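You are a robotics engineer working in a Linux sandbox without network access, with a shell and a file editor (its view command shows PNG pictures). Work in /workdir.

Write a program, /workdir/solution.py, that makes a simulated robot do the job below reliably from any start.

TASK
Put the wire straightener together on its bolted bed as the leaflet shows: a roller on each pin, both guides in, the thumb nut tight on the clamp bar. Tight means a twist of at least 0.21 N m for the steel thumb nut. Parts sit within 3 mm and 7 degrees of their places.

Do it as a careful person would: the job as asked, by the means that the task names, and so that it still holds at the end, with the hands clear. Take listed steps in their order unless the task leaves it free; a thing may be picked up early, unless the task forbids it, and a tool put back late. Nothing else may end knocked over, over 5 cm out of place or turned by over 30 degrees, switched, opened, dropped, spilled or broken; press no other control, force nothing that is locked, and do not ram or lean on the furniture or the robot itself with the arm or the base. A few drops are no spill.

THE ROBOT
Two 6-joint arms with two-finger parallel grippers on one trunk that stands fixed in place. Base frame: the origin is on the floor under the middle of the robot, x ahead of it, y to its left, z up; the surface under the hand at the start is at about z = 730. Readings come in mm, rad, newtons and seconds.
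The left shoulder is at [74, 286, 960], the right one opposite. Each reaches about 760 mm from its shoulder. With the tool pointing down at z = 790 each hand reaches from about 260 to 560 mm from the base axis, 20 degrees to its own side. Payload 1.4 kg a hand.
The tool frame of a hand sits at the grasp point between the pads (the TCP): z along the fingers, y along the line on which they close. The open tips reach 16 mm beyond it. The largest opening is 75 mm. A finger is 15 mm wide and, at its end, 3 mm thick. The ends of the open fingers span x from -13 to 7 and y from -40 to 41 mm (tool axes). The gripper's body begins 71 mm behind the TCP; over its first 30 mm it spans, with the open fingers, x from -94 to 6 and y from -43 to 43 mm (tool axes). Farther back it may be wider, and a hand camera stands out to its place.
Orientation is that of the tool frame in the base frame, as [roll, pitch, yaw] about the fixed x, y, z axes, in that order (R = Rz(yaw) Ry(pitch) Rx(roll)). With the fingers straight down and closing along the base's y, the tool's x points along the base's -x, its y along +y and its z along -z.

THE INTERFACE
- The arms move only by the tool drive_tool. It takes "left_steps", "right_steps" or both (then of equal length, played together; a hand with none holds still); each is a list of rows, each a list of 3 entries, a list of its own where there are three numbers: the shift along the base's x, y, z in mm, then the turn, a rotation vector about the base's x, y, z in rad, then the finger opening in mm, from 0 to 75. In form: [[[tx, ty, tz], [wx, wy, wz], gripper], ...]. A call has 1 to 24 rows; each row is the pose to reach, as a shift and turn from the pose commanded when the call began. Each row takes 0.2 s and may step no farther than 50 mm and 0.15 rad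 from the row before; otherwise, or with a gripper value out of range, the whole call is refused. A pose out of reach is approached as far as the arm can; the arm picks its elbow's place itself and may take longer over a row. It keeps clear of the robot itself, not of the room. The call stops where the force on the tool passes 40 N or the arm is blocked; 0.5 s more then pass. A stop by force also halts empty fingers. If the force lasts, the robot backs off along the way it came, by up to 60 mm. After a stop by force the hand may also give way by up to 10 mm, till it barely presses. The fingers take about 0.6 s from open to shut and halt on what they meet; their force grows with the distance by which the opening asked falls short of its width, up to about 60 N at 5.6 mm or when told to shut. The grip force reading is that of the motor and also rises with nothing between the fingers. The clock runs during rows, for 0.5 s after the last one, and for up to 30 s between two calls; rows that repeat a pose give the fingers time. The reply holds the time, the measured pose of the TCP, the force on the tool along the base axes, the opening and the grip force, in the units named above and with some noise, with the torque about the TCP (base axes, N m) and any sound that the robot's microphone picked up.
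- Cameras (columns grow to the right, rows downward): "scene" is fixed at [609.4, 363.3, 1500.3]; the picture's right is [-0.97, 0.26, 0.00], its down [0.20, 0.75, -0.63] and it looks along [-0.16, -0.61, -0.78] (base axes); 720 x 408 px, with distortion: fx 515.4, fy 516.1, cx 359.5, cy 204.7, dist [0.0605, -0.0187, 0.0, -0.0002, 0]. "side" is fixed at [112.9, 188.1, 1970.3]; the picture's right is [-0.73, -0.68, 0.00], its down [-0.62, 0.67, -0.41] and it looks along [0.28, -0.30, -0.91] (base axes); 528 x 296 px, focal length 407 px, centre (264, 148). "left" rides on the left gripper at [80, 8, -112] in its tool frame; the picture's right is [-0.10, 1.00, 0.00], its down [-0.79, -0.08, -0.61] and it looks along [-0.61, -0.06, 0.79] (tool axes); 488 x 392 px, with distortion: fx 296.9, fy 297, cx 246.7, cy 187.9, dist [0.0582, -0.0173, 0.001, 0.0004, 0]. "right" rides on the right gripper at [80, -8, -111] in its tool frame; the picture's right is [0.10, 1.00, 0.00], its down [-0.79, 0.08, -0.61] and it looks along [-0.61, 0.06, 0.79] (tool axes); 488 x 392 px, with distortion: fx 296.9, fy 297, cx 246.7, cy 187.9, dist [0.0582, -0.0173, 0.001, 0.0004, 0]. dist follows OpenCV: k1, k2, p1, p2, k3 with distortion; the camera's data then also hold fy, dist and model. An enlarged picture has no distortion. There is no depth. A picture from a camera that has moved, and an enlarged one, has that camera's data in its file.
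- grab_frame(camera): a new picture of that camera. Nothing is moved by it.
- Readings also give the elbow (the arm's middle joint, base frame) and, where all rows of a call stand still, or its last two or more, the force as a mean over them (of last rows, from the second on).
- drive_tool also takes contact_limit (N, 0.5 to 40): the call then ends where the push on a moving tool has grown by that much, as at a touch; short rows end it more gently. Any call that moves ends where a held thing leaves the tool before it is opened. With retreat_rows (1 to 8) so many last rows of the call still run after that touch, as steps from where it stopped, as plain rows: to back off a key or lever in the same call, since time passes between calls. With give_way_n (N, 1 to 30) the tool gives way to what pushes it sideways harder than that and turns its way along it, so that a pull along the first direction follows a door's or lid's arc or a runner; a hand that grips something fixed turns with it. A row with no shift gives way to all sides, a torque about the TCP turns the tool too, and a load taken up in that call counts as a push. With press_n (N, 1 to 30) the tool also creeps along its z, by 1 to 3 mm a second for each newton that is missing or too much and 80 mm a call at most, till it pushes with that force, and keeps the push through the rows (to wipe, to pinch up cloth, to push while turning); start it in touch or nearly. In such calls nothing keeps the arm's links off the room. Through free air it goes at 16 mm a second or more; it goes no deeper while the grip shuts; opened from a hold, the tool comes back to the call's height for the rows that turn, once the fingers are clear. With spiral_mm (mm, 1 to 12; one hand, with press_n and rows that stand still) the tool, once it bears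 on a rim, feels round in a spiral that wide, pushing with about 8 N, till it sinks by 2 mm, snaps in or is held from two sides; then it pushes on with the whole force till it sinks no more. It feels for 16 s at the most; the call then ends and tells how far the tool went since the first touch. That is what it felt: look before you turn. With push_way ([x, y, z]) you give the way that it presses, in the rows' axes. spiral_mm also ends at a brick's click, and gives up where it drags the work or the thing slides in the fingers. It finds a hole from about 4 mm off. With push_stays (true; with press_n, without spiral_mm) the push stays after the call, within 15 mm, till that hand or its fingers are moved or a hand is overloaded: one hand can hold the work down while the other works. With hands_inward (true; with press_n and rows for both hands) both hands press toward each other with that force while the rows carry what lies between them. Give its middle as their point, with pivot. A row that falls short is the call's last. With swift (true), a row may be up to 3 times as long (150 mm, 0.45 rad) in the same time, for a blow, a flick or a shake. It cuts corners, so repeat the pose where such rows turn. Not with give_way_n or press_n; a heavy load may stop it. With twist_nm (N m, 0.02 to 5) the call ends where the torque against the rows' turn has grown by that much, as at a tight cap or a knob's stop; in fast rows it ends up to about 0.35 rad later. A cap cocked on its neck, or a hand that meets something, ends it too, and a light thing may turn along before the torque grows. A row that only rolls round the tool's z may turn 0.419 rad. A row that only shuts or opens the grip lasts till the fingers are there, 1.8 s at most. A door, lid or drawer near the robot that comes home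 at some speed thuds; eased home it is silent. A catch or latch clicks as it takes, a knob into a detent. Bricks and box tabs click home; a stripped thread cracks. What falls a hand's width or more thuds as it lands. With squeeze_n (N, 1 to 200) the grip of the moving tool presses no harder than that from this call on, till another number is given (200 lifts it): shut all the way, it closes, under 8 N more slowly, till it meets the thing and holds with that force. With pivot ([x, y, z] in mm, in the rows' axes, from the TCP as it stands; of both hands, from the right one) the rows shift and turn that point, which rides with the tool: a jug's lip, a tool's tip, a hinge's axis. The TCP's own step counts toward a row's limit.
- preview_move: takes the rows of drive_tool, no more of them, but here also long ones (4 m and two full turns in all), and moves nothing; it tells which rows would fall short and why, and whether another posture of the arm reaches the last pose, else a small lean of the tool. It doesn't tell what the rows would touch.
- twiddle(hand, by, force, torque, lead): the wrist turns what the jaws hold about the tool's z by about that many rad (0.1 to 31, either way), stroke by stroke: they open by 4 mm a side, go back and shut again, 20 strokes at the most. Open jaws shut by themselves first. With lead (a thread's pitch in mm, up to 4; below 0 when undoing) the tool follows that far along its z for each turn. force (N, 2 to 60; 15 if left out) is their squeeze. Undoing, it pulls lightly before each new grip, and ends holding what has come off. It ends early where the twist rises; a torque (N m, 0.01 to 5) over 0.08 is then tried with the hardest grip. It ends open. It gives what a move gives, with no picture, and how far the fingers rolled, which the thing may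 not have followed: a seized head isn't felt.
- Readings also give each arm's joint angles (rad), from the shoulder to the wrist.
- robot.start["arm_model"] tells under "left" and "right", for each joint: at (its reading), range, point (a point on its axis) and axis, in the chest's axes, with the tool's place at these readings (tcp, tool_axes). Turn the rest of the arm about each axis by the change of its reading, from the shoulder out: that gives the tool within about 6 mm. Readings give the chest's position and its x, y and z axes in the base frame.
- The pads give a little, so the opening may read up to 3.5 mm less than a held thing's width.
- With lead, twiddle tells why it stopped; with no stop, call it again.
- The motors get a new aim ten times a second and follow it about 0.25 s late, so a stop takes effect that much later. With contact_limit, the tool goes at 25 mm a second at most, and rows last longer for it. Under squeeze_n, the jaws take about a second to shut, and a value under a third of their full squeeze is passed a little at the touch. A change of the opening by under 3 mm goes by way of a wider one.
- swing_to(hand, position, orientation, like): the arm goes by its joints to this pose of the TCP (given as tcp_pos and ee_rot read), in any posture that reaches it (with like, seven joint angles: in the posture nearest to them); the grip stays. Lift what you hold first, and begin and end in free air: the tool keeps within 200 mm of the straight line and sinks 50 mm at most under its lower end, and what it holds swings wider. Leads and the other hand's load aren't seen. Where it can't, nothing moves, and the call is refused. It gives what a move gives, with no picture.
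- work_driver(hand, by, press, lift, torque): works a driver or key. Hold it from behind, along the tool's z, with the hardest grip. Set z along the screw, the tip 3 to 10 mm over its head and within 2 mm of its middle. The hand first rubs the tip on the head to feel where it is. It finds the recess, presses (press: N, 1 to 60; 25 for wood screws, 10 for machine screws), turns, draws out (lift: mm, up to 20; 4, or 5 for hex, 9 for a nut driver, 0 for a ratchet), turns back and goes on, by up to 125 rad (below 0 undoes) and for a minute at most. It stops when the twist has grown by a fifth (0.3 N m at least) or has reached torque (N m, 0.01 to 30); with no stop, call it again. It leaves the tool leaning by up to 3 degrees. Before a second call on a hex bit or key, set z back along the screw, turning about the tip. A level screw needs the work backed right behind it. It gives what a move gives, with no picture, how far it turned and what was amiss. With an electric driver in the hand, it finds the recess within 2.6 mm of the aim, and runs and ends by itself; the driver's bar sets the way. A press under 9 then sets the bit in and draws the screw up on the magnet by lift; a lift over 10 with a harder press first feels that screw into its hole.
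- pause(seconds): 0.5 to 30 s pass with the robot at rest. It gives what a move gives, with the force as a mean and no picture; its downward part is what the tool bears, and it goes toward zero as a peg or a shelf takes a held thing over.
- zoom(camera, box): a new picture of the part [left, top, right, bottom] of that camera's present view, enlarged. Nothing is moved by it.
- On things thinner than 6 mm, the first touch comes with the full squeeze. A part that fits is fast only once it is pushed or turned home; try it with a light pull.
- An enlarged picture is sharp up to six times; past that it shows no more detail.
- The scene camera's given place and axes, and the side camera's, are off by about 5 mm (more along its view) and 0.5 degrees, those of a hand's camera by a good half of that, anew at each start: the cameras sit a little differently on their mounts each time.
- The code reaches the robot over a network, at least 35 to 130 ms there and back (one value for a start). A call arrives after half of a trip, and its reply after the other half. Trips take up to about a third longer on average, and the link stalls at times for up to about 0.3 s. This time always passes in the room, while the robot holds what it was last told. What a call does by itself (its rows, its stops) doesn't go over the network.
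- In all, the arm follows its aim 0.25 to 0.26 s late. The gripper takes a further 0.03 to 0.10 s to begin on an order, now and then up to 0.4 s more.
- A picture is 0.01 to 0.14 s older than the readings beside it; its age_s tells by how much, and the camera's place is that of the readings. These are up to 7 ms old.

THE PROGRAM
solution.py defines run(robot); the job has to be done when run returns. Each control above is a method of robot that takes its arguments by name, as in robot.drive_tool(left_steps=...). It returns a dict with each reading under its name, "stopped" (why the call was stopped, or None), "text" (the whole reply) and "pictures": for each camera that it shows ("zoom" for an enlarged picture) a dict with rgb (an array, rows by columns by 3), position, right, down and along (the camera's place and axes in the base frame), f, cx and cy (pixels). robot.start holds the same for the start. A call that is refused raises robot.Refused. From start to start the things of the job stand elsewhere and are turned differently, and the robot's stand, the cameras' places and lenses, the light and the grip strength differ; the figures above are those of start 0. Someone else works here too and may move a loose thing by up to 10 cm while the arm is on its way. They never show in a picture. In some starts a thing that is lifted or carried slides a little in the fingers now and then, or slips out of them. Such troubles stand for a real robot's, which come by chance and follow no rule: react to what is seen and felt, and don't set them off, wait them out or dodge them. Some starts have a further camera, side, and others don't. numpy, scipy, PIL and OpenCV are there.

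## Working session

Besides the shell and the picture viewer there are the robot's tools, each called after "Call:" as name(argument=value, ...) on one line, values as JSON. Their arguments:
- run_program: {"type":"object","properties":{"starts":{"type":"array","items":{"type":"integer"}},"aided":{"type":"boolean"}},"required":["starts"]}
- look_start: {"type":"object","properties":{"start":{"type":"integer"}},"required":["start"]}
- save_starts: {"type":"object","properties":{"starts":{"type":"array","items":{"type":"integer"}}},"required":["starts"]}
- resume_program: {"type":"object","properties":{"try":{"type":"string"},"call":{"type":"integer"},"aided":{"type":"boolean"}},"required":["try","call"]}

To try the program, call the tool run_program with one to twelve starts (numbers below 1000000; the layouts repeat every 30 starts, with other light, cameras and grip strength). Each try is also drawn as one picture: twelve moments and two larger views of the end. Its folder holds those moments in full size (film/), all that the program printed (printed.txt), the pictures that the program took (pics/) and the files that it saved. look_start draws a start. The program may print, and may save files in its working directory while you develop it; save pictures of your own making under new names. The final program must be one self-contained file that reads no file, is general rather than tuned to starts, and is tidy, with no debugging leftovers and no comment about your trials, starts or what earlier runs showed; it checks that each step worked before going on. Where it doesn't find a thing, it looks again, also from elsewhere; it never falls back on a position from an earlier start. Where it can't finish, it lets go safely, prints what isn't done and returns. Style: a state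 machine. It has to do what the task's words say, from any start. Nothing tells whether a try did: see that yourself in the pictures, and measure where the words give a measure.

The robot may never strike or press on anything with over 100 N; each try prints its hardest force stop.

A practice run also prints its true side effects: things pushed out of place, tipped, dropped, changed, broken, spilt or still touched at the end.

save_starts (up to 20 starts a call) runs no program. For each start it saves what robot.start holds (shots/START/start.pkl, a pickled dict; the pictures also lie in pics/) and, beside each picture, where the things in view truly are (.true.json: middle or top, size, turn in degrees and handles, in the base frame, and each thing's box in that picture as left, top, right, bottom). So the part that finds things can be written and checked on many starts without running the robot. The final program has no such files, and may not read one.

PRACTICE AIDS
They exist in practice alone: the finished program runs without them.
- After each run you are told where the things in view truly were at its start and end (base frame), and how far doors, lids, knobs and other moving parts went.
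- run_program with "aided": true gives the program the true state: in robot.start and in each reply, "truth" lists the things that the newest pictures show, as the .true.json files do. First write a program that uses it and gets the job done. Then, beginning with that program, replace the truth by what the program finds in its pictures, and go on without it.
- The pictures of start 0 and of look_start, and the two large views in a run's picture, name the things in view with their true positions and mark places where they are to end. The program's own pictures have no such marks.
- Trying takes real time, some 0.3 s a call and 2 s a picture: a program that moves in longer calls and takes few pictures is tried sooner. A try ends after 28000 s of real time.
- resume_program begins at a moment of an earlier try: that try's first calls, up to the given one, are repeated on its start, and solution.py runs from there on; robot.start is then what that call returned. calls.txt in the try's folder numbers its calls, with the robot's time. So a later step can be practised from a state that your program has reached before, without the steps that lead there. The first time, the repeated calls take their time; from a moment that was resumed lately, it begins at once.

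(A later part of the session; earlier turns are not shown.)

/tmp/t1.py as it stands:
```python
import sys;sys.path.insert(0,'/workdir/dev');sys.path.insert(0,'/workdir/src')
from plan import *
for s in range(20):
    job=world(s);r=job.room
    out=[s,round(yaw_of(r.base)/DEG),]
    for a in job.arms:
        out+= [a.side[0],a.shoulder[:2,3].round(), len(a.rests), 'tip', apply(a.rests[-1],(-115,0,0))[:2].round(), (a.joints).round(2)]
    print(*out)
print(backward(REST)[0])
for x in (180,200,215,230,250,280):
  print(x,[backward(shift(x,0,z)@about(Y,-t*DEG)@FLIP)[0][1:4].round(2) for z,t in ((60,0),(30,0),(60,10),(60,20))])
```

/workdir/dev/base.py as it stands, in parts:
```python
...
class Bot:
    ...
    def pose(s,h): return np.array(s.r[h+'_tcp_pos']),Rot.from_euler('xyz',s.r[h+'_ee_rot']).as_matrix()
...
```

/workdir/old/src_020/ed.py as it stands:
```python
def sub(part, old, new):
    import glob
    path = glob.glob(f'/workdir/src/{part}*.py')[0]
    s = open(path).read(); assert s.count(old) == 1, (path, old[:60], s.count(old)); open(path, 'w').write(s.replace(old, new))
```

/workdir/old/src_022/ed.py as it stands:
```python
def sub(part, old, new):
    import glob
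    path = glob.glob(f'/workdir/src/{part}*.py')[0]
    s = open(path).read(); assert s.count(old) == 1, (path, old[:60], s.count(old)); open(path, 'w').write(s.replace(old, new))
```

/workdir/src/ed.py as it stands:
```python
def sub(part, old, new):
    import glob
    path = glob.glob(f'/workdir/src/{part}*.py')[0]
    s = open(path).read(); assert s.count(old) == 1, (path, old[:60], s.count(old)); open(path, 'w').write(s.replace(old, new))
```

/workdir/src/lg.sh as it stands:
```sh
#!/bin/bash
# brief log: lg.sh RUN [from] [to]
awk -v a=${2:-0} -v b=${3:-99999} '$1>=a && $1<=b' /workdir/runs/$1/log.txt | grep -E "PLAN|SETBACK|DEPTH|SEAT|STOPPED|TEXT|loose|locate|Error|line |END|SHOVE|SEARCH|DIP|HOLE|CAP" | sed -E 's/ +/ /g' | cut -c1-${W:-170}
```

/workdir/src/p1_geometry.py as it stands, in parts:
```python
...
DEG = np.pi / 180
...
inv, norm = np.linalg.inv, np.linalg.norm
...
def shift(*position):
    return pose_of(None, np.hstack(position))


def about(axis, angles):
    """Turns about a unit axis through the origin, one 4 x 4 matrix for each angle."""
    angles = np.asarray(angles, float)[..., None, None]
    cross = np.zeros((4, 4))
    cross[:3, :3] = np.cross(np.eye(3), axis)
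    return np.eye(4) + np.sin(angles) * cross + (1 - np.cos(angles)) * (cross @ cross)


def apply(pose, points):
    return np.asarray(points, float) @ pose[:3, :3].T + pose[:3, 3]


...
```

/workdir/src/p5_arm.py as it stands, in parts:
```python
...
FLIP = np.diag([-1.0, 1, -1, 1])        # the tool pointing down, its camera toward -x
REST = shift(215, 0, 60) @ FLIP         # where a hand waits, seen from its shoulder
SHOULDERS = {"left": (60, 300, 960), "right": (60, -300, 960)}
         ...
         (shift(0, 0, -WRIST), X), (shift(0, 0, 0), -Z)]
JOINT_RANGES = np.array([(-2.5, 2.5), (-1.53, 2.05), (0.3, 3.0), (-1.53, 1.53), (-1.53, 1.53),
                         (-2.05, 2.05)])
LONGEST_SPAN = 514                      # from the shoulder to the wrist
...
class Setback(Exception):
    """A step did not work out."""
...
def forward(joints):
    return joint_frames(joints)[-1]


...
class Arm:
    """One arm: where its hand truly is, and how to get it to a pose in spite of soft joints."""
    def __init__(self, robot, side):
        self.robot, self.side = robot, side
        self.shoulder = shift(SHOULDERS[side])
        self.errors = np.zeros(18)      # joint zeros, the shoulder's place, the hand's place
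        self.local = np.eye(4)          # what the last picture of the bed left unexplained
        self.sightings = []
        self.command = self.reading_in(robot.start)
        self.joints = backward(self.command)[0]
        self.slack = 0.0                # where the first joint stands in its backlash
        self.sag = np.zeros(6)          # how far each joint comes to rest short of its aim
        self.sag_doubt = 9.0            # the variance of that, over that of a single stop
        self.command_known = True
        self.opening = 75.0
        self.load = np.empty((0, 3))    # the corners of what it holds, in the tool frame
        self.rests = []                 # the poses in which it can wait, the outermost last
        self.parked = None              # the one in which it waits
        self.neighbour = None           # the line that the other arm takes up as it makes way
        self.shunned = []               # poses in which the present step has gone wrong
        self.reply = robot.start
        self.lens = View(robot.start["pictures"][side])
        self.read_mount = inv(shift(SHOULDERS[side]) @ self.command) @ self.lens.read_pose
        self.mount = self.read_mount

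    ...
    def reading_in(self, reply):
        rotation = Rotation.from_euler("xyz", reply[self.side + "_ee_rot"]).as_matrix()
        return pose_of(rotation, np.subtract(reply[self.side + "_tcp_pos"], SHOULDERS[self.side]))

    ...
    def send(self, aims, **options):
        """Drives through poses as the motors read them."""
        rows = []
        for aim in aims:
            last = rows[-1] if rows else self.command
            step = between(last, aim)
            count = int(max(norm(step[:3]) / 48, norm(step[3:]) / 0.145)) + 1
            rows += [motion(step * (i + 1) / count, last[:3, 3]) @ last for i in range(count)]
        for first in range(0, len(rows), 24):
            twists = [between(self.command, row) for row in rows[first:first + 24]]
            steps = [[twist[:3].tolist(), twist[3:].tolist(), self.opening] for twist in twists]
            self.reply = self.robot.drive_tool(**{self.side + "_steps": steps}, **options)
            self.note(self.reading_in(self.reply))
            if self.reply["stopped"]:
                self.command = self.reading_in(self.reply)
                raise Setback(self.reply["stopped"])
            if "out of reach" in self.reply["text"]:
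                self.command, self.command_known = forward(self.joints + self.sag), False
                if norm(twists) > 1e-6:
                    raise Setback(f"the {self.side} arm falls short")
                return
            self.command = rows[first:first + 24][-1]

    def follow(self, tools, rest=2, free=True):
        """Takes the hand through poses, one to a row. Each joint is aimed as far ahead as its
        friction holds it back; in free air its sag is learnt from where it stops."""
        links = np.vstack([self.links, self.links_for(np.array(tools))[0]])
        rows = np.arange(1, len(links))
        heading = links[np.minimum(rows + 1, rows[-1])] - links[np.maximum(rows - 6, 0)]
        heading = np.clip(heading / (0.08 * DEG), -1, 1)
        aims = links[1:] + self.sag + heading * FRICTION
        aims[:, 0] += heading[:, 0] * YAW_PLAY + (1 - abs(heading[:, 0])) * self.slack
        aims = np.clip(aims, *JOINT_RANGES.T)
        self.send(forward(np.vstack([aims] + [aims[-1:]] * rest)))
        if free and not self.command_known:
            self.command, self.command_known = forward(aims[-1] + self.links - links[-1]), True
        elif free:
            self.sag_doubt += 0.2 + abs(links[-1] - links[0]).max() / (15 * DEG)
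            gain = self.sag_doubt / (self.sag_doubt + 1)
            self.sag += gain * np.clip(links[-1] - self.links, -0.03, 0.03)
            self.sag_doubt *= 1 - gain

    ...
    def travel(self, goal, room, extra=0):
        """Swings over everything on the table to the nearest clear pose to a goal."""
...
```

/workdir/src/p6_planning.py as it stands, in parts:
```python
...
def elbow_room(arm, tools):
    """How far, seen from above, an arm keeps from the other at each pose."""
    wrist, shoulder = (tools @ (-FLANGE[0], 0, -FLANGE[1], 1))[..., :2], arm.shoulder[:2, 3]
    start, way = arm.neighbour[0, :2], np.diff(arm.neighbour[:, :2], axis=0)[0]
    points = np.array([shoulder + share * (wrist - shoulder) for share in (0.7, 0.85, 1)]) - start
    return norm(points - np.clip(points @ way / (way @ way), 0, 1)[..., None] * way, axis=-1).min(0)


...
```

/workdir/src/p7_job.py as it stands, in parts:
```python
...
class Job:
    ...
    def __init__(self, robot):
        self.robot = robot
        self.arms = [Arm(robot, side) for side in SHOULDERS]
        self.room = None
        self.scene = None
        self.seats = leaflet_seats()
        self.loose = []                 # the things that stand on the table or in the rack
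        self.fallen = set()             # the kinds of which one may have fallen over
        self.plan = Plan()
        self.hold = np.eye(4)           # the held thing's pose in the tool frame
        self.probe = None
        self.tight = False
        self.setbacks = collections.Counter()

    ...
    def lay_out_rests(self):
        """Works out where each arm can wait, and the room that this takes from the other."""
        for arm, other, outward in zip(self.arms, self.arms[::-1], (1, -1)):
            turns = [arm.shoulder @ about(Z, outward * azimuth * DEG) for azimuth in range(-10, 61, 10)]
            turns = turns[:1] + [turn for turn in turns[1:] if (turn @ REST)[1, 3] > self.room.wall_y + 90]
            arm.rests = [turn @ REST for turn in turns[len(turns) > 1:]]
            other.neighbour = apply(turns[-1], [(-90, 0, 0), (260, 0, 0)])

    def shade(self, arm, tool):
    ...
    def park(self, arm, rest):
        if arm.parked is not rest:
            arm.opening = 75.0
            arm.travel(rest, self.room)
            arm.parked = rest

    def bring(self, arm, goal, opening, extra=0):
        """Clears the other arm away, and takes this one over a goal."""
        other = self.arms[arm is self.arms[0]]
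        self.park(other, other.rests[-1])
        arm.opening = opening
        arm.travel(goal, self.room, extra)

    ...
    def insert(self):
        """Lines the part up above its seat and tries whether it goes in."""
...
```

```bash
cd /workdir; cat > /tmp/e1.py <<'E'
import sys;sys.path.insert(0,'/workdir/src')
from ed import sub
sub('p5','REST = shift(215, 0, 60) @ FLIP ','REST = shift(200, 0, 35) @ FLIP ')
sub('p5','(-1.53, 1.53), (-1.53, 1.53),\n','(-1.51, 1.51), (-1.51, 1.51),\n')
sub('p5','''        self.neighbour = None           # the line that the other arm takes up as it makes way
''','''        self.other = None
''')
sub('p5','''            if self.reply["stopped"]:
                self.command = self.reading_in(self.reply)
                raise Setback(self.reply["stopped"])
            if "out of reach" in self.reply["text"]:
                self.command, self.command_known = forward(self.joints + self.sag), False
                if norm(twists) > 1e-6:
                    raise Setback(f"the {self.side} arm falls short")
                return
''','''            if self.reply["stopped"] or "out of reach" in self.reply["text"]:
                self.command, self.command_known = forward(self.joints + self.sag), False
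                if self.reply["stopped"] or norm(twists) > 1e-6:
                    raise Setback(self.reply["stopped"] or f"the {self.side} arm falls short")
                return
''')
sub('p5','''        aims = np.clip(aims, *JOINT_RANGES.T)
''','''        margin = 0 if self.command_known else 3 * DEG
        aims = np.clip(aims, *(JOINT_RANGES + (margin, -margin)).T)
''')
sub('p6','''    start, way = arm.neighbour[0, :2], np.diff(arm.neighbour[:, :2], axis=0)[0]
''','''    start, end = apply(arm.other.rests[-1] @ inv(REST), [(-90, 0, 0), (245, 0, 0)])[:, :2]
    way = end - start
''')
sub('p6','"""How far, seen from above, an arm keeps from the other at each pose."""','"""How far, seen from above, an arm keeps at each pose from the other, which makes way."""')
sub('p7','''        self.arms = [Arm(robot, side) for side in SHOULDERS]
''','''        self.arms = [Arm(robot, side) for side in SHOULDERS]
        self.arms[1].other, self.arms[0].other = self.arms
''')
sub('p7','''        """Works out where each arm can wait, and the room that this takes from the other."""
        for arm, other, outward in zip(self.arms, self.arms[::-1], (1, -1)):
            turns = [arm.shoulder @ about(Z, outward * azimuth * DEG) for azimuth in range(-10, 61, 10)]
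            turns = turns[:1] + [turn for turn in turns[1:] if (turn @ REST)[1, 3] > self.room.wall_y + 90]
            arm.rests = [turn @ REST for turn in turns[len(turns) > 1:]]
            other.neighbour = apply(turns[-1], [(-90, 0, 0), (260, 0, 0)])
''','''        """Works out where each arm can wait, from straight ahead outward as far as the wall lets it."""
        for arm, outward in zip(self.arms, (1, -1)):
            rests = arm.shoulder @ about(Z, outward * np.arange(-20, 61, 5) * DEG) @ REST
            clear = [apply(rest, BODY_SKIN)[:, 1].min() > self.room.wall_y + 22 for rest in rests]
            rests = list(rests[:max(1, np.cumprod(clear).sum())])
            arm.rests = rests[4:] or rests[-1:]
''')
sub('p7','''            arm.opening = 75.0
            arm.travel(rest, self.room)
            arm.parked = rest
''','''            arm.opening = 75.0
            try:
                arm.travel(rest, self.room)
            except Setback:
                arm.rests = arm.rests[:-2] or arm.rests[:1]
                raise
            arm.parked = rest
''')
sub('p7','''        other = self.arms[arm is self.arms[0]]
        self.park(other, other.rests[-1])
''','''        self.park(arm.other, arm.other.rests[-1])
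''')
E
python3 /tmp/e1.py; python3 /tmp/t1.py | head -20 | cut -c1-140; (python3 dev/plan.py 0,1,2,3,4,5,6,7,8,9 all > /tmp/plan_a.txt 2>&1 &) ; (python3 dev/plan.py 10,11,12,13,14,15,16,17,18,19 all > /tmp/plan_b.txt 2>&1 &); W=175 src/lg.sh 022_start1 0 2000 | grep -n "" | sed -n 1,95p | cut -c1-185
```

```text
0 0 l [-459.  318.] 13 tip [-302.  591.] [-0.8   0.36  1.46  1.32  0.01 -0.79] r [-458. -282.] 4 tip [-154. -364.] [0.42 0.07 1.61 1.46 0.  
1 0 l [-406.  330.] 13 tip [-248.  603.] [-0.72  0.21  1.5   1.43  0.   -0.71] r [-408. -270.] 4 tip [-104. -352.] [0.47 0.17 1.44 1.53 0.  
2 0 l [-457.  323.] 13 tip [-300.  596.] [-0.8   0.36  1.45  1.32  0.01 -0.79] r [-456. -277.] 4 tip [-151. -358.] [-0.06  0.2   1.66  1.28 
3 0 l [-456.  321.] 13 tip [-299.  594.] [-0.6   0.38  1.42  1.33  0.01 -0.59] r [-456. -279.] 4 tip [-151. -361.] [0.08 0.28 1.56 1.3  0.01
4 0 l [-463.  366.] 13 tip [-305.  638.] [-0.89  0.54  1.19  1.41 -0.01 -0.88] r [-465. -234.] 6 tip [-180. -368.] [-0.29  0.26  1.59  1.29 
5 0 l [-502.  320.] 13 tip [-344.  593.] [-0.61  0.39  1.41  1.34  0.01 -0.6 ] r [-504. -280.] 4 tip [-200. -362.] [0.29 0.25 1.6  1.29 0.01
6 0 l [-516.  327.] 13 tip [-358.  600.] [-0.78  0.32  1.4   1.41  0.01 -0.77] r [-515. -273.] 4 tip [-211. -354.] [0.23 0.16 1.7  1.27 0.01
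7 0 l [-510.  325.] 13 tip [-350.  597.] [-0.78  0.31  1.52  1.3  -0.01 -0.77] r [-514. -275.] 4 tip [-210. -358.] [0.02 0.2  1.65 1.29 0.01
8 0 l [-465.  369.] 13 tip [-308.  642.] [-0.77  0.29  1.55  1.3  -0.01 -0.76] r [-465. -231.] 6 tip [-180. -364.] [0.2  0.12 1.64 1.38 0.01
9 -46 l [-219.  289.] 13 tip [ 86. 367.] [-0.45  0.12  1.59  1.42  0.01 -0.44] r [-648. -131.] 4 tip [-493. -406.] [0.75 0.26 1.42 1.45 0.  
10 0 l [-408.  320.] 13 tip [-251.  593.] [-0.83  0.43  1.26  1.45  0.01 -0.82] r [-408. -280.] 4 tip [-103. -361.] [0.15 0.06 1.82 1.26 0.0
11 0 l [-414.  328.] 13 tip [-255.  600.] [-0.82  0.4   1.4   1.34  0.01 -0.81] r [-415. -272.] 4 tip [-111. -355.] [ 0.09 -0.01  1.89  1.25
12 0 l [-469.  316.] 13 tip [-311.  589.] [-0.59  0.36  1.45  1.32  0.01 -0.59] r [-469. -284.] 4 tip [-165. -366.] [0.32 0.29 1.55 1.3  0.0
13 0 l [-505.  318.] 13 tip [-348.  591.] [-0.56  0.31  1.52  1.3  -0.01 -0.55] r [-504. -282.] 4 tip [-200. -363.] [ 0.27  0.22  1.63  1.28
14 0 l [-514.  325.] 13 tip [-356.  597.] [0.35 0.1  1.69 1.36 0.01 0.33] r [-514. -275.] 4 tip [-210. -357.] [0.22 0.15 1.72 1.26 0.01 0.21
15 0 l [-503.  320.] 13 tip [-347.  593.] [-0.73  0.23  1.5   1.41 -0.   -0.72] r [-500. -280.] 4 tip [-196. -360.] [0.28 0.24 1.61 1.28 0. 
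16 0 l [-511.  370.] 13 tip [-354.  643.] [-0.61  0.4   1.4   1.34 -0.01 -0.6 ] r [-509. -230.] 6 tip [-224. -363.] [0.21 0.14 1.73 1.27 0.0
17 0 l [-460.  380.] 13 tip [-302.  653.] [-0.82  0.41  1.39  1.34  0.   -0.81] r [-462. -220.] 7 tip [-189. -378.] [0.17 0.09 1.56 1.49 0.0
18 0 l [-509.  330.] 13 tip [-351.  603.] [-0.76  0.29  1.55  1.3  -0.01 -0.76] r [-510. -270.] 4 tip [-206. -352.] [0.2  0.3  1.54 1.3  0. 
19 0 l [-418.  331.] 13 tip [-259.  604.] [-0.77  0.3   1.53  1.3   0.01 -0.76] r [-419. -269.] 4 tip [-115. -351.] [0.2  0.12 1.76 1.26 0.0
1: 35 55.7 loose rac -74,-164 0.74; blo 5,207 0.77; ree -130,314 0.72; ree -30,314 0.68; pin 2,-169 0.71; pin -36,-167 0.69; pin -74,-164 0.68; pin -112,-161 0.70; pin -150,-158
2: 35 55.7 PLAN slide block left cost 2.8 width 44 pick (3.0 208.1 27.8 yaw 155 lean 20.0) place (2.8 1.7 45.9 yaw 90 lean 20.0) seat
3: 38 80.0 locate slide block pic 39 score 0.72 [-0.1 0.7 -1.6 | 0.1 0.1 0.1] (4.5 208.2 6.3 yaw -25 lean 0.1)
4: 40 82.2 locate slide block pic 41 score 0.72 [0.1 0.0 0.4 | 0.0 0.1 0.2] (4.5 208.2 6.7 yaw -24 lean 0.2)
5: 54 100.3 DEPTH block try 0 aim [0. 0.] seen -0.4 [-1.6 0.6] kin 1.6 truth [-1.8 0.6 34. ] yaw -90 tilt 1
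6: 62 108.7 DEPTH block try 1 aim [ 0.8 -0.3] seen -0.2 [-0.8 0.9] kin 2.4 truth [-0.8 1.6 34. ] yaw -90 tilt 0
7: 70 117.4 DEPTH block try 2 aim [ 1.7 -0.8] seen 0.0 [ 3.1 -1.1] kin 2.6 truth [ 3.2 -0.4 34. ] yaw -90 tilt 1
8: 78 125.8 DEPTH block try 3 aim [ 0.7 -0.2] seen 0.1 [0.5 0.6] kin 3.1 truth [ 0.2 0.6 34. ] yaw -90 tilt 1
9: 86 134.3 DEPTH block try 4 aim [ 1.2 -0.5] seen 0.0 [0.7 0.3] kin 2.6 truth [ 0.2 0.6 34. ] yaw -90 tilt 1
10: 94 142.8 DEPTH block try 5 aim [ 0.1 -0.7] seen 3.2 [ 0.4 -1.5] kin 5.6 truth [ 0.2 -1.4 31. ] yaw -90 tilt 1
11: 96 144.8 DIP 18.1 (3.2 -4.1 30.4 yaw -90 lean 5.4) truth [ 0.2 -3.4 30. ] yaw -90 tilt 5
12: 98 146.3 DIP 18.1 (3.2 -4.1 30.4 yaw -90 lean 5.6) truth [ 0.2 -3.4 30. ] yaw -90 tilt 5
13: 100 148.1 DIP 13.2 (3.3 -2.4 25.8 yaw -90 lean 5.9) truth [ 0.2 -2.4 25. ] yaw -90 tilt 1
14: 106 155.0 SEAT block pic 107 sup 0.69 shown 0.81 [0.4 -10.2 4.8 | -5.0 0.1 0.2] ev 51 False truth [ 0.2 -9.4 22. ] yaw -90 tilt 6
15: 109 158.0 SEAT block pic 110 sup 0.68 shown 0.84 [0.5 -10.7 4.2 | -5.9 -0.6 0.2] ev 63 False truth [ 0.2 -9.4 22. ] yaw -90 tilt 6
16: 112 162.5 SEAT block pic 113 sup 0.66 shown 0.79 [0.5 -10.1 3.8 | -5.8 -0.2 0.0] ev 51 False truth [ 0.2 -9.4 22. ] yaw -90 tilt 6
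17: 112 162.5 SHOVE cpu 28
18: 124 180.7 SEAT block pic 125 sup 0.70 shown 0.91 [0.0 -0.6 4.7 | -4.6 0.4 -0.7] ev 55 False truth [ 0.2 -0.4 22. ] yaw -91 tilt 5
19: 127 183.8 SEAT block pic 128 sup 0.69 shown 0.74 [-0.2 -0.8 4.5 | -5.0 -0.1 -0.5] ev 54 False truth [ 0.2 -0.4 22. ] yaw -91 tilt 5
20: 130 188.3 SEAT block pic 131 sup 0.66 shown 0.79 [0.6 -1.1 3.5 | -5.1 -0.4 -0.6] ev 54 False truth [ 0.2 -0.4 22. ] yaw -91 tilt 5
21: 130 188.3 SHOVE cpu 30
22: 142 206.7 SEAT block pic 143 sup 0.70 shown 0.69 [0.0 -0.4 4.8 | -4.6 1.7 -0.8] ev 39 False truth [ 0.2 -0.4 22. ] yaw -90 tilt 5
23: 145 209.6 SEAT block pic 146 sup 0.69 shown 0.73 [-0.3 -0.7 4.4 | -5.0 -0.1 -0.3] ev 57 False truth [ 0.2 -0.4 22. ] yaw -90 tilt 5
24: 148 214.2 SEAT block pic 149 sup 0.66 shown 0.79 [0.2 -1.0 3.7 | -5.3 -0.2 -0.7] ev 50 False truth [ 0.2 -0.4 22. ] yaw -90 tilt 5
25: 148 214.2 SHOVE cpu 32
26: 160 232.4 SEAT block pic 161 sup 0.71 shown 0.69 [-0.0 -0.0 5.3 | -4.2 1.8 -1.1] ev 40 False truth [ 0.2 -0.4 22. ] yaw -90 tilt 5
27: 163 235.3 SEAT block pic 164 sup 0.69 shown 0.73 [-0.3 -0.5 4.4 | -5.0 -0.2 -0.3] ev 55 False truth [ 0.2 -0.4 22. ] yaw -90 tilt 5
28: 166 239.8 SEAT block pic 167 sup 0.66 shown 0.78 [0.1 -0.8 3.8 | -5.3 -0.3 -0.7] ev 51 False truth [ 0.2 -0.4 22. ] yaw -90 tilt 5
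29: 166 239.8 SHOVE cpu 34
30: 178 257.4 SEAT block pic 179 sup 0.69 shown 0.69 [0.3 1.0 0.3 | 0.3 1.3 -0.4] ev 36 True truth [ 0.2 0.6 18. ] yaw -90 tilt 0
31: 178 257.4 PLAN clamp bar right cost 1.7 width 22 pick (98.8 -1.6 20.7 yaw -157 lean 30.0) place (34.5 -0.0 48.7 yaw 180 lean 30.0) seat
32: 182 271.6 locate clamp bar pic 183 score 0.80 [0.5 -0.0 1.7 | -0.0 0.1 -0.2] (102.5 -0.2 7.6 yaw 113 lean 0.1)
33: 184 274.0 locate clamp bar pic 185 score 0.79 [0.2 0.5 -0.1 | -0.0 -0.0 0.0] (102.7 0.2 7.6 yaw 113 lean 0.1)
34: 198 290.2 DEPTH bar try 0 aim [0. 0.] seen 6.0 [-0.2 0. ] kin 6.4 truth [35.2 -0.5 51. ] yaw 90 tilt 1
35: 200 292.9 DEPTH bar try 0 aim [0. 0.] seen 18.9 [ 0.3 -0.5] kin 20.7 truth [36.2 -0.5 39. ] yaw 90 tilt 1
36: 202 295.7 DEPTH bar try 0 aim [0. 0.] seen 24.8 [ 0.4 -0.5] kin 25.1 truth [36.2 -0.5 33. ] yaw 92 tilt 1
37: 208 301.1 SEAT bar pic 209 sup 0.80 shown 0.93 [0.6 -0.5 0.3 | -0.0 0.2 0.2] ev 35 True truth [36.2 -0.5 32. ] yaw 90 tilt 0
38: 208 301.1 PLAN thumb nut right cost 0.2 width 29 pick (84.2 -173.3 22.5 yaw -170 lean 20.0) place (36.5 -0.9 72.4 yaw -150 lean 20.0) seat
39: 210 304.5 locate thumb nut pic 211 score 0.78 [-0.7 -0.4 -2.0 | -0.0 0.0 -0.5] (85.2 -173.4 5.6 yaw -0 lean 0.1)
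40: 212 306.7 locate thumb nut pic 213 score 0.76 [-0.1 -0.1 0.1 | -0.1 0.0 -0.0] (85.2 -173.5 5.7 yaw -0 lean 0.2)
41: 225 323.8 DEPTH nut try 0 aim [0. 0.] seen 6.8 [0. 0.] kin 6.5 truth [35.2 0.5 53. ] yaw -154 tilt 0
42: 233 336.0 SEAT nut pic 234 sup 0.75 shown 1.00 [-0.5 0.5 8.0 | 0.0 0.0 0.0] ev 27 True truth [35.2 0.5 52. ] yaw 66 tilt 0
43: 347 608.1 PLAN thumb nut right cost 0.0 width 30 pick (36.5 -0.9 60.4 yaw -148 lean 20.0) place (36.5 -0.9 60.4 yaw -148 lean 20.0) seat
44: 347 608.1 PLAN pin right cost 0.1 width 10 pick (1.3 -169.3 56.9 yaw -170 lean 15.0) place (-7.6 25.3 57.3 yaw -136 lean 15.1) seat
45: 349 619.2 locate pin pic 350 score 0.68 [0.7 -1.6 -1.6 | 0.0 0.0 -1.4] (2.8 -170.8 31.1 yaw 84 lean 0.4)
46: 351 620.8 locate pin pic 352 score 0.60 [-0.2 0.1 -1.0 | -0.0 0.0 -0.8] (2.5 -170.7 30.1 yaw 84 lean 0.5)
47: 365 638.6 DEPTH pin try 0 aim [0. 0.] seen 9.0 [0.3 0.2] kin 9.0 truth [-8.6 27.7 37. ] yaw -58 tilt 1
48: 371 644.2 SEAT pin pic 372 sup 0.69 shown 0.69 [0.8 0.1 -0.1 | -0.0 0.0 -0.0] ev 9 True truth [-8.6 26.7 31. ] yaw -58 tilt 0
49: 371 644.2 PLAN pin right cost 0.1 width 10 pick (-35.7 -166.5 56.6 yaw -160 lean 10.0) place (-6.5 -25.4 57.0 yaw -146 lean 10.1) seat
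50: 373 654.6 locate pin pic 374 score 0.62 [-0.1 -1.2 -1.1 | 0.1 0.0 -0.0] (-35.9 -167.7 31.5 yaw 86 lean 0.3)
51: 375 656.0 locate pin pic 376 score 0.61 [0.3 0.8 -2.1 | -0.0 0.0 -1.2] (-35.6 -166.9 29.3 yaw 85 lean 0.3)
52: 389 673.5 DEPTH pin try 0 aim [0. 0.] seen 8.1 [1.3 0.4] kin 7.5 truth [ -8.9 -25.3 40. ] yaw -79 tilt 1
53: 395 679.2 SEAT pin pic 396 sup 0.68 shown 0.69 [0.9 0.3 -0.5 | 0.0 -0.0 0.0] ev 9 True truth [ -8.9 -24.3 31. ] yaw -79 tilt 0
54: 395 679.2 PLAN pin right cost 0.1 width 10 pick (-73.6 -163.8 56.5 yaw -160 lean 10.0) place (-36.3 0.0 57.0 yaw -146 lean 10.0) seat
55: 397 688.2 locate pin pic 398 score 0.64 [0.8 -0.4 -1.9 | -0.0 0.0 -0.5] (-73.0 -164.2 30.7 yaw 85 lean 0.2)
56: 399 689.8 locate pin pic 400 score 0.61 [-0.3 0.6 -0.9 | -0.0 0.0 -0.8] (-73.3 -163.6 29.8 yaw 85 lean 0.2)
57: 413 707.4 DEPTH pin try 0 aim [0. 0.] seen 5.6 [0.5 0.4] kin 6.2 truth [-39.8 0.8 42. ] yaw -78 tilt 1
58: 419 713.6 SEAT pin pic 420 sup 0.67 shown 0.68 [0.5 0.7 -0.8 | 0.0 0.0 0.0] ev 10 True truth [-38.8 0.8 31. ] yaw -78 tilt 0
59: 419 713.6 PLAN pin right cost 0.1 width 10 pick (-111.5 -160.9 56.6 yaw -160 lean 10.0) place (-36.3 -52.1 57.0 yaw -146 lean 10.2) seat
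60: 421 720.9 locate pin pic 422 score 0.65 [0.4 -1.0 -1.2 | 0.1 0.0 -1.1] (-111.2 -161.9 31.4 yaw 85 lean 0.4)
61: 423 722.5 locate pin pic 424 score 0.63 [0.5 1.3 -1.4 | 0.0 0.0 -2.0] (-110.8 -160.6 30.0 yaw 83 lean 0.4)
62: 437 739.5 DEPTH pin try 0 aim [0. 0.] seen 1.3 [ 0.2 -0.4] kin 2.1 truth [-41. -52.2 47. ] yaw -77 tilt 1
63: 445 747.9 DEPTH pin try 1 aim [-0.3 0.7] seen 4.7 [1.4 0.8] kin 6.0 truth [-40. -52.2 44. ] yaw -77 tilt 2
64: 451 753.7 SEAT pin pic 452 sup 0.65 shown 0.67 [0.7 0.8 -0.8 | 0.0 0.1 -0.0] ev 7 True truth [-39. -51.2 31. ] yaw -77 tilt 0
65: 451 753.7 PLAN pin right cost 0.1 width 10 pick (-150.3 -158.5 56.8 yaw -160 lean 15.0) place (-37.0 51.4 57.3 yaw -136 lean 15.0) seat
66: 453 758.2 locate pin pic 454 score 0.70 [1.0 0.4 -1.4 | 0.0 0.0 -0.1] (-148.6 -157.9 31.1 yaw 86 lean 0.2)
67: 455 759.8 locate pin pic 456 score 0.65 [-0.2 1.3 -0.0 | 0.0 0.0 -0.7] (-148.8 -156.6 31.1 yaw 85 lean 0.2)
68: 469 777.9 DEPTH pin try 0 aim [0. 0.] seen 6.3 [0.4 0.2] kin 6.5 truth [-38.5 52.8 40. ] yaw -69 tilt 0
69: 475 783.8 SEAT pin pic 476 sup 0.70 shown 0.67 [0.9 0.7 -1.0 | 0.0 0.1 -0.0] ev 9 True truth [-38.5 52.8 31. ] yaw -68 tilt 0
70: 475 783.8 PLAN roller right cost 0.3 width 32 pick (-18.8 -322.5 20.5 yaw 170 lean 15.0) place (-7.4 26.2 60.7 yaw -150 lean 15.0) seat
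71: 477 791.9 locate roller pic 478 score 0.76 [-0.8 -2.6 -1.8 | -0.0 0.0 -0.1] (-18.9 -325.2 5.0 yaw -0 lean 0.1)
72: 479 794.1 locate roller pic 480 score 0.78 [-0.3 1.0 -0.6 | -0.1 0.1 -0.1] (-19.2 -324.2 4.4 yaw -0 lean 0.2)
73: 493 812.0 DEPTH roller try 0 aim [0. 0.] seen -0.0 [1.3 1.2] kin 1.0 truth [-6.6 28.7 59. ] yaw 151 tilt 0
74: 501 820.0 DEPTH roller try 1 aim [-0.6 -0.6] seen 4.0 [0.8 0.6] kin 5.5 truth [-7.6 27.7 54. ] yaw 152 tilt 0
75: 507 825.0 SEAT roller pic 508 sup 0.78 shown 0.92 [0.4 0.5 0.3 | -0.0 0.0 -0.0] ev 43 True truth [-8.6 27.7 33. ] yaw 152 tilt 0
76: 507 825.0 PLAN roller right cost 0.1 width 32 pick (-116.0 -239.0 20.2 yaw -170 lean 10.0) place (-6.7 -25.5 60.5 yaw -160 lean 9.9) seat
77: 509 833.0 locate roller pic 510 score 0.80 [-0.8 -1.5 -1.0 | -0.0 0.0 -0.3] (-117.0 -240.6 5.7 yaw -0 lean 0.1)
78: 511 835.2 locate roller pic 512 score 0.77 [-0.0 0.4 -0.8 | -0.1 0.1 -0.6] (-117.0 -240.2 4.9 yaw -1 lean 0.1)
79: 524 850.7 DEPTH roller try 0 aim [0. 0.] seen 7.3 [1.3 0.2] kin 7.6 truth [ -7.9 -25.3 51. ] yaw 145 tilt 0
80: 530 856.0 SEAT roller pic 531 sup 0.79 shown 0.92 [0.6 -0.2 0.7 | -0.0 -0.0 -0.0] ev 41 True truth [ -8.9 -25.3 33. ] yaw 143 tilt 0
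81: 530 856.0 PLAN roller right cost 0.3 width 32 pick (-138.9 -376.4 20.5 yaw 180 lean 15.0) place (-37.1 -0.5 60.8 yaw -140 lean 15.0) seat
82: 532 863.0 locate roller pic 533 score 0.77 [-2.0 -2.7 -1.1 | -0.1 0.1 -0.1] (-140.1 -379.1 5.6 yaw -0 lean 0.1)
83: 534 865.2 locate roller pic 535 score 0.74 [0.2 0.5 -0.5 | -0.1 0.1 -0.1] (-139.9 -378.6 5.1 yaw -0 lean 0.2)
84: 540 873.8 STOPPED stopped in row 6 (right hand): the held thing left the tool; the commanded pose is now the measured one
85: 540 873.8 SETBACK Setback in GRASP: stopped in row 6 (right hand): the held thing left the tool; the commanded pose is now the measured one truth [-135.5 -375.7 7. ] yaw -69 
86: 553 883.9 loose rac -74,-163 0.77; ree -131,314 0.72; ree -30,314 0.67; rol -245,-40 0.80; gui -119,136 0.77; rol 110,-371 0.77; gui 75,-307 0.71; rol -132,-377 0.66;
87: 553 883.9 PLAN roller right cost 0.5 width 32 pick (108.6 -370.5 20.7 yaw 180 lean 20.0) place (-38.2 -0.3 60.9 yaw -170 lean 20.0) seat
88: 556 923.4 locate roller pic 557 score 0.78 [-0.7 -2.0 -2.3 | -0.1 0.1 -0.1] (109.6 -372.6 4.5 yaw -0 lean 0.0)
89: 558 925.6 locate roller pic 559 score 0.74 [-0.0 0.6 -0.1 | -0.1 0.0 0.1] (109.5 -372.0 4.4 yaw 0 lean 0.1)
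90: 571 942.6 DEPTH roller try 0 aim [0. 0.] seen 5.9 [-0.9 -0.6] kin 6.9 truth [-39.8 -0.2 53. ] yaw 32 tilt 0
91: 577 948.1 SEAT roller pic 578 sup 0.73 shown 0.92 [0.1 -0.2 0.3 | 0.0 -0.0 0.0] ev 40 True truth [-38.8 0.8 33. ] yaw 31 tilt 0
92: 577 948.1 PLAN roller right cost 0.1 width 32 pick (-131.4 -377.5 20.2 yaw -180 lean 10.0) place (-36.4 -51.9 60.5 yaw -140 lean 10.0) seat
93: 579 954.6 locate roller pic 580 score 0.79 [-1.9 -2.8 -1.1 | -0.1 0.1 0.1] (-133.4 -380.3 5.6 yaw 0 lean 0.0)
94: 581 956.8 locate roller pic 582 score 0.75 [-0.3 0.7 -0.4 | -0.1 0.1 0.3] (-133.7 -379.5 5.2 yaw 0 lean 0.2)
95: 594 973.2 DEPTH roller try 0 aim [0. 0.] seen 7.1 [0.1 0.8] kin 7.7 truth [-39. -50.2 51. ] yaw -30 tilt 0
```

```bash
cd /workdir; awk '$1>=86 && $1<=180' runs/022_start1/log.txt | grep -v "camera\|SEAT" | cut -c1-190; sed -n 112,124p runs/022_start1/calls.txt | cut -c1-200
```

```text
  86  134.3   DEPTH block try 4 aim [ 1.2 -0.5] seen 0.0 [0.7 0.3] kin 2.6 truth [ 0.2  0.6 34. ] yaw -90 tilt 1
  87  136.3   glide l (3.7 0.6 68.6 yaw 90 lean 20.6) miss [-0.5 -0.2 -0.1 | 0.2 0.1 -0.1] F [-0.1  0.1 -5.7] gap 43.9
  87  136.3 INSERT cpu 25
  88  136.3   HOLD block pic 89 sups 0.70/58 0.70/58 0.45/20 0.70/58 change [0.0 -0.0 -0.0 | 0.1 0.1 -0.0] now (2.7 0.2 48.2 yaw -90 lean 0.5) truth [ 0.2  1.6 48. ] yaw -90 tilt 0
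  89  137.7   glide l (2.5 1.1 67.5 yaw 90 lean 20.7) miss [-1.2 0.4 -1.2 | 0.1 0.1 0.1] F [ 6.  -3.8 -5.1] gap 43.9
  91  139.3   glide l (2.6 0.4 62.5 yaw 90 lean 20.7) miss [0.2 -0.6 2.6 | -0.3 -0.3 -0.1] F [-1.9  1.2 -4.7] gap 43.9
  92  140.8   glide l (2.6 0.4 57.5 yaw 90 lean 20.7) miss [-0.1 -0.4 1.4 | -0.3 -0.3 0.0] F [-1.2 -1.1 -3.4] gap 43.9
  94  142.8   DEPTH block try 5 aim [ 0.1 -0.7] seen 3.2 [ 0.4 -1.5] kin 5.6 truth [ 0.2 -1.4 31. ] yaw -90 tilt 1
  94  142.8 LOWER_BLOCK cpu 26
  96  144.8   DIP 18.1 (3.2 -4.1 30.4 yaw -90 lean 5.4) truth [ 0.2 -3.4 30. ] yaw -90 tilt 5
  98  146.3   DIP 18.1 (3.2 -4.1 30.4 yaw -90 lean 5.6) truth [ 0.2 -3.4 30. ] yaw -90 tilt 5
 100  148.1   DIP 13.2 (3.3 -2.4 25.8 yaw -90 lean 5.9) truth [ 0.2 -2.4 25. ] yaw -90 tilt 1
 101  150.4 RELEASE cpu 27
 102  152.4   fingers 50.0074375445339 -> 50.1 0.0 N, hand moved [-1.7 0.8 0.1 | 0.1 0.4 0.2]
 103  153.4   glide l (1.3 -10.1 52.3 yaw 90 lean 13.3) miss [3.6 -3.1 2.9 | -0.7 -0.7 0.1] F [ 3.8 -2.9 -1.2] gap 50.1
 104  155.0   glide l (1.2 -10.1 87.3 yaw 90 lean 13.3) miss [-0.4 -0.1 0.3 | -0.3 -0.2 -0.1] F [-0.2  0.3 -1.8] gap 50.1
 104  155.0 CHECK cpu 27
 107  158.0   travel l (-19.3 54.6 117.4 yaw 112 lean 25.0) miss [1.6 -1.8 1.2 | 0.1 0.0 -0.1] F [ 1.8 -2.3 -0.6] gap 75.0
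 110  162.5   travel l (-55.5 8.1 117.4 yaw 172 lean 25.0) miss [0.9 -1.0 0.6 | -0.2 -0.1 -0.3] F [-2.4  2.   0.1] gap 75.0
 112  162.5 SHOVE cpu 28
 113  167.8   travel l (2.9 1.7 87.4 yaw 90 lean 20.0) miss [0.8 0.4 1.1 | 0.1 0.0 0.4] F [-5.   1.8  0.8] gap 49.8
 114  169.8   glide l (2.9 1.7 55.9 yaw 90 lean 20.0) miss [-0.9 0.2 -0.4 | 0.0 0.0 -0.1] F [-4.5  2.6  0.7] gap 49.8
 116  171.5   glide l (2.9 1.7 49.9 yaw 90 lean 20.0) miss [-0.4 -0.5 0.2 | 0.1 0.2 -0.1] F [-4.   3.2  0.5] gap 49.8
 118  174.5   fingers 0 -> 44.4 16.9 N, hand moved [1.6 -0.9 0.3 | -0.1 -0.2 0.1]
 120  178.2   fingers 50.0 -> 50.1 0.0 N, hand moved [0.1 0.6 -0.1 | 0.2 0.1 -0.0]
 121  179.2   glide l (5.2 14.9 54.0 yaw 90 lean 22.4) miss [-0.1 0.1 -2.7 | 0.0 0.0 0.1] F [ 0.2  0.2 -3.3] gap 50.1
 122  180.7   glide l (5.2 14.9 87.5 yaw 90 lean 22.4) miss [0.1 -0.4 0.3 | -0.1 0.1 -0.0] F [ 1.  -0.4 -1.2] gap 50.1
 122  180.7 CHECK cpu 29
 125  183.8   travel l (-19.3 54.6 117.4 yaw 112 lean 25.0) miss [-0.5 0.7 -0.5 | -0.1 0.0 -0.3] F [ 3.5 -1.8 -0.1] gap 75.0
 128  188.3   travel l (-55.5 8.1 117.4 yaw 172 lean 25.0) miss [-0.1 -0.3 0.3 | 0.1 -0.1 -0.1] F [-2.3  2.5 -0.5] gap 75.0
 130  188.3 SHOVE cpu 30
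 131  193.6   travel l (2.9 -14.3 87.4 yaw 90 lean 20.0) miss [1.8 1.4 2.4 | -0.0 -0.1 0.2] F [-4.2  1.8 -0.3] gap 49.9
 132  195.6   glide l (2.9 -14.3 55.9 yaw 90 lean 20.0) miss [-1.5 1.3 -0.8 | 0.0 0.0 0.2] F [-4.6  2.2  1.4] gap 49.9
 134  197.3   glide l (2.9 -14.3 49.9 yaw 90 lean 20.0) miss [0.3 -0.5 1.4 | -0.0 -0.1 0.0] F [-3.   2.7  0.6] gap 49.9
 136  200.3   fingers 0 -> 44.4 15.9 N, hand moved [0.9 -0.3 0.1 | 0.1 -0.1 -0.1]
 138  204.0   fingers 50.0 -> 50.3 0.0 N, hand moved [-0.3 -0.4 -0.1 | -0.2 0.1 0.1]
 139  205.1   glide l (4.5 -12.3 54.0 yaw 90 lean 22.3) miss [1.3 -1.8 0.1 | -0.2 -0.2 -0.1] F [-0.4  1.1 -0.9] gap 50.3
 140  206.7   glide l (4.5 -12.3 87.5 yaw 90 lean 22.3) miss [-1.3 0.8 -1.6 | 0.2 0.1 -0.0] F [ 0.6 -0.9 -2. ] gap 50.3
 140  206.7 CHECK cpu 31
 143  209.6   travel l (-19.3 54.6 117.4 yaw 112 lean 25.0) miss [-0.7 0.6 -1.6 | 0.0 0.5 -0.2] F [ 3.6 -2.1  0.6] gap 75.3
 146  214.2   travel l (-55.5 8.1 117.4 yaw 172 lean 25.0) miss [-0.8 -1.7 0.5 | -0.3 -0.1 -0.2] F [0.4 0.2 0.9] gap 75.3
 148  214.2 SHOVE cpu 32
 149  219.5   travel l (2.9 -14.3 87.4 yaw 90 lean 20.0) miss [-1.3 3.0 -1.8 | 0.8 0.4 0.3] F [-1.8  1.2 -0.8] gap 50.2
 150  221.2   glide l (2.9 -14.3 55.9 yaw 90 lean 20.0) miss [2.4 -1.2 2.6 | -0.2 -0.4 0.3] F [ 0.3 -1.   1.4] gap 50.2
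 152  223.2   glide l (2.9 -14.3 49.9 yaw 90 lean 20.0) miss [1.1 -1.1 1.2 | -0.2 -0.3 -0.1] F [ 0.6 -0.1  1. ] gap 50.2
 154  226.1   fingers 0 -> 44.4 17.4 N, hand moved [-0.4 -0.4 -0.5 | -0.1 0.2 -0.1]
 156  229.9   fingers 50.0 -> 50.4 0.1 N, hand moved [-0.5 -0.6 0.0 | -0.2 0.2 0.0]
 157  230.8   glide l (4.1 -12.9 54.4 yaw 90 lean 22.6) miss [-0.2 0.3 -1.0 | 0.0 -0.1 0.0] F [ 1.8 -1.2 -1.2] gap 50.4
 158  232.4   glide l (4.1 -12.9 87.4 yaw 90 lean 22.6) miss [-0.5 0.2 -0.1 | -0.0 0.1 0.0] F [-0.3  0.7 -1.7] gap 50.4
 158  232.4 CHECK cpu 33
 161  235.3   travel l (-19.3 54.6 117.4 yaw 112 lean 25.0) miss [-0.1 -0.4 0.2 | -0.1 0.2 -0.4] F [ 3.  -1.6  0.6] gap 74.8
 164  239.8   travel l (-55.5 8.1 117.4 yaw 172 lean 25.0) miss [-1.5 -1.0 0.1 | -0.2 -0.1 -0.2] F [-1.   1.4  0.6] gap 74.8
 166  239.8 SHOVE cpu 34
 167  245.1   travel l (2.9 -14.3 87.4 yaw 90 lean 20.0) miss [2.4 0.4 1.7 | -0.1 -0.2 0.2] F [-0.2 -1.3  1.4] gap 49.9
 168  247.1   glide l (2.9 -14.3 55.9 yaw 90 lean 20.0) miss [-2.2 0.9 -1.0 | 0.4 0.3 -0.0] F [-4.7  3.4 -0.8] gap 49.9
 170  248.8   glide l (2.9 -14.3 49.9 yaw 90 lean 20.0) miss [-2.8 2.5 -0.8 | 0.5 0.3 -0.1] F [-2.5  1.1  2.5] gap 49.8
 172  251.8   fingers 0 -> 44.4 16.7 N, hand moved [-0.9 -0.3 -0.1 | -0.3 0.0 -0.0]
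 174  254.9   fingers 50.0 -> 50.3 0.0 N, hand moved [1.1 1.0 0.2 | 0.1 -0.3 -0.3]
 175  255.8   glide l (6.6 -11.5 54.8 yaw 90 lean 22.3) miss [0.9 -1.2 -1.1 | -0.3 -0.3 -0.2] F [ 0.7 -0.1 -1.5] gap 50.3
 176  257.4   glide l (6.6 -11.5 87.8 yaw 90 lean 22.3) miss [-0.9 0.6 -0.6 | -0.0 -0.0 -0.1] F [ 0.7 -0.6 -2.3] gap 50.3
 176  257.4 CHECK cpu 34
 178  257.4 CHOOSE cpu 35
 178  257.4   PLAN clamp bar right cost 1.7 width 22 pick (98.8 -1.6 20.7 yaw -157 lean 30.0) place (34.5 -0.0 48.7 yaw 180 lean 30.0) seat
 178  257.4 APPROACH cpu 35
 180  266.4   travel l (-302.9 508.2 290.0 yaw -120 lean 0.0) miss [0.3 1.1 3.4 | -0.0 -0.1 0.0] F [1.7 2.5 0.9] gap 75.2
112 162.7 s zoom
113 167.8 s drive_tool
114 169.8 s drive_tool
115 169.8 s grab_frame
116 171.5 s drive_tool
117 173.1 s drive_tool
118 174.5 s drive_tool
119 177.2 s drive_tool
120 178.2 s drive_tool
121 179.2 s drive_tool
122 180.7 s drive_tool
123 180.8 s grab_frame
124 181.0 s zoom
```

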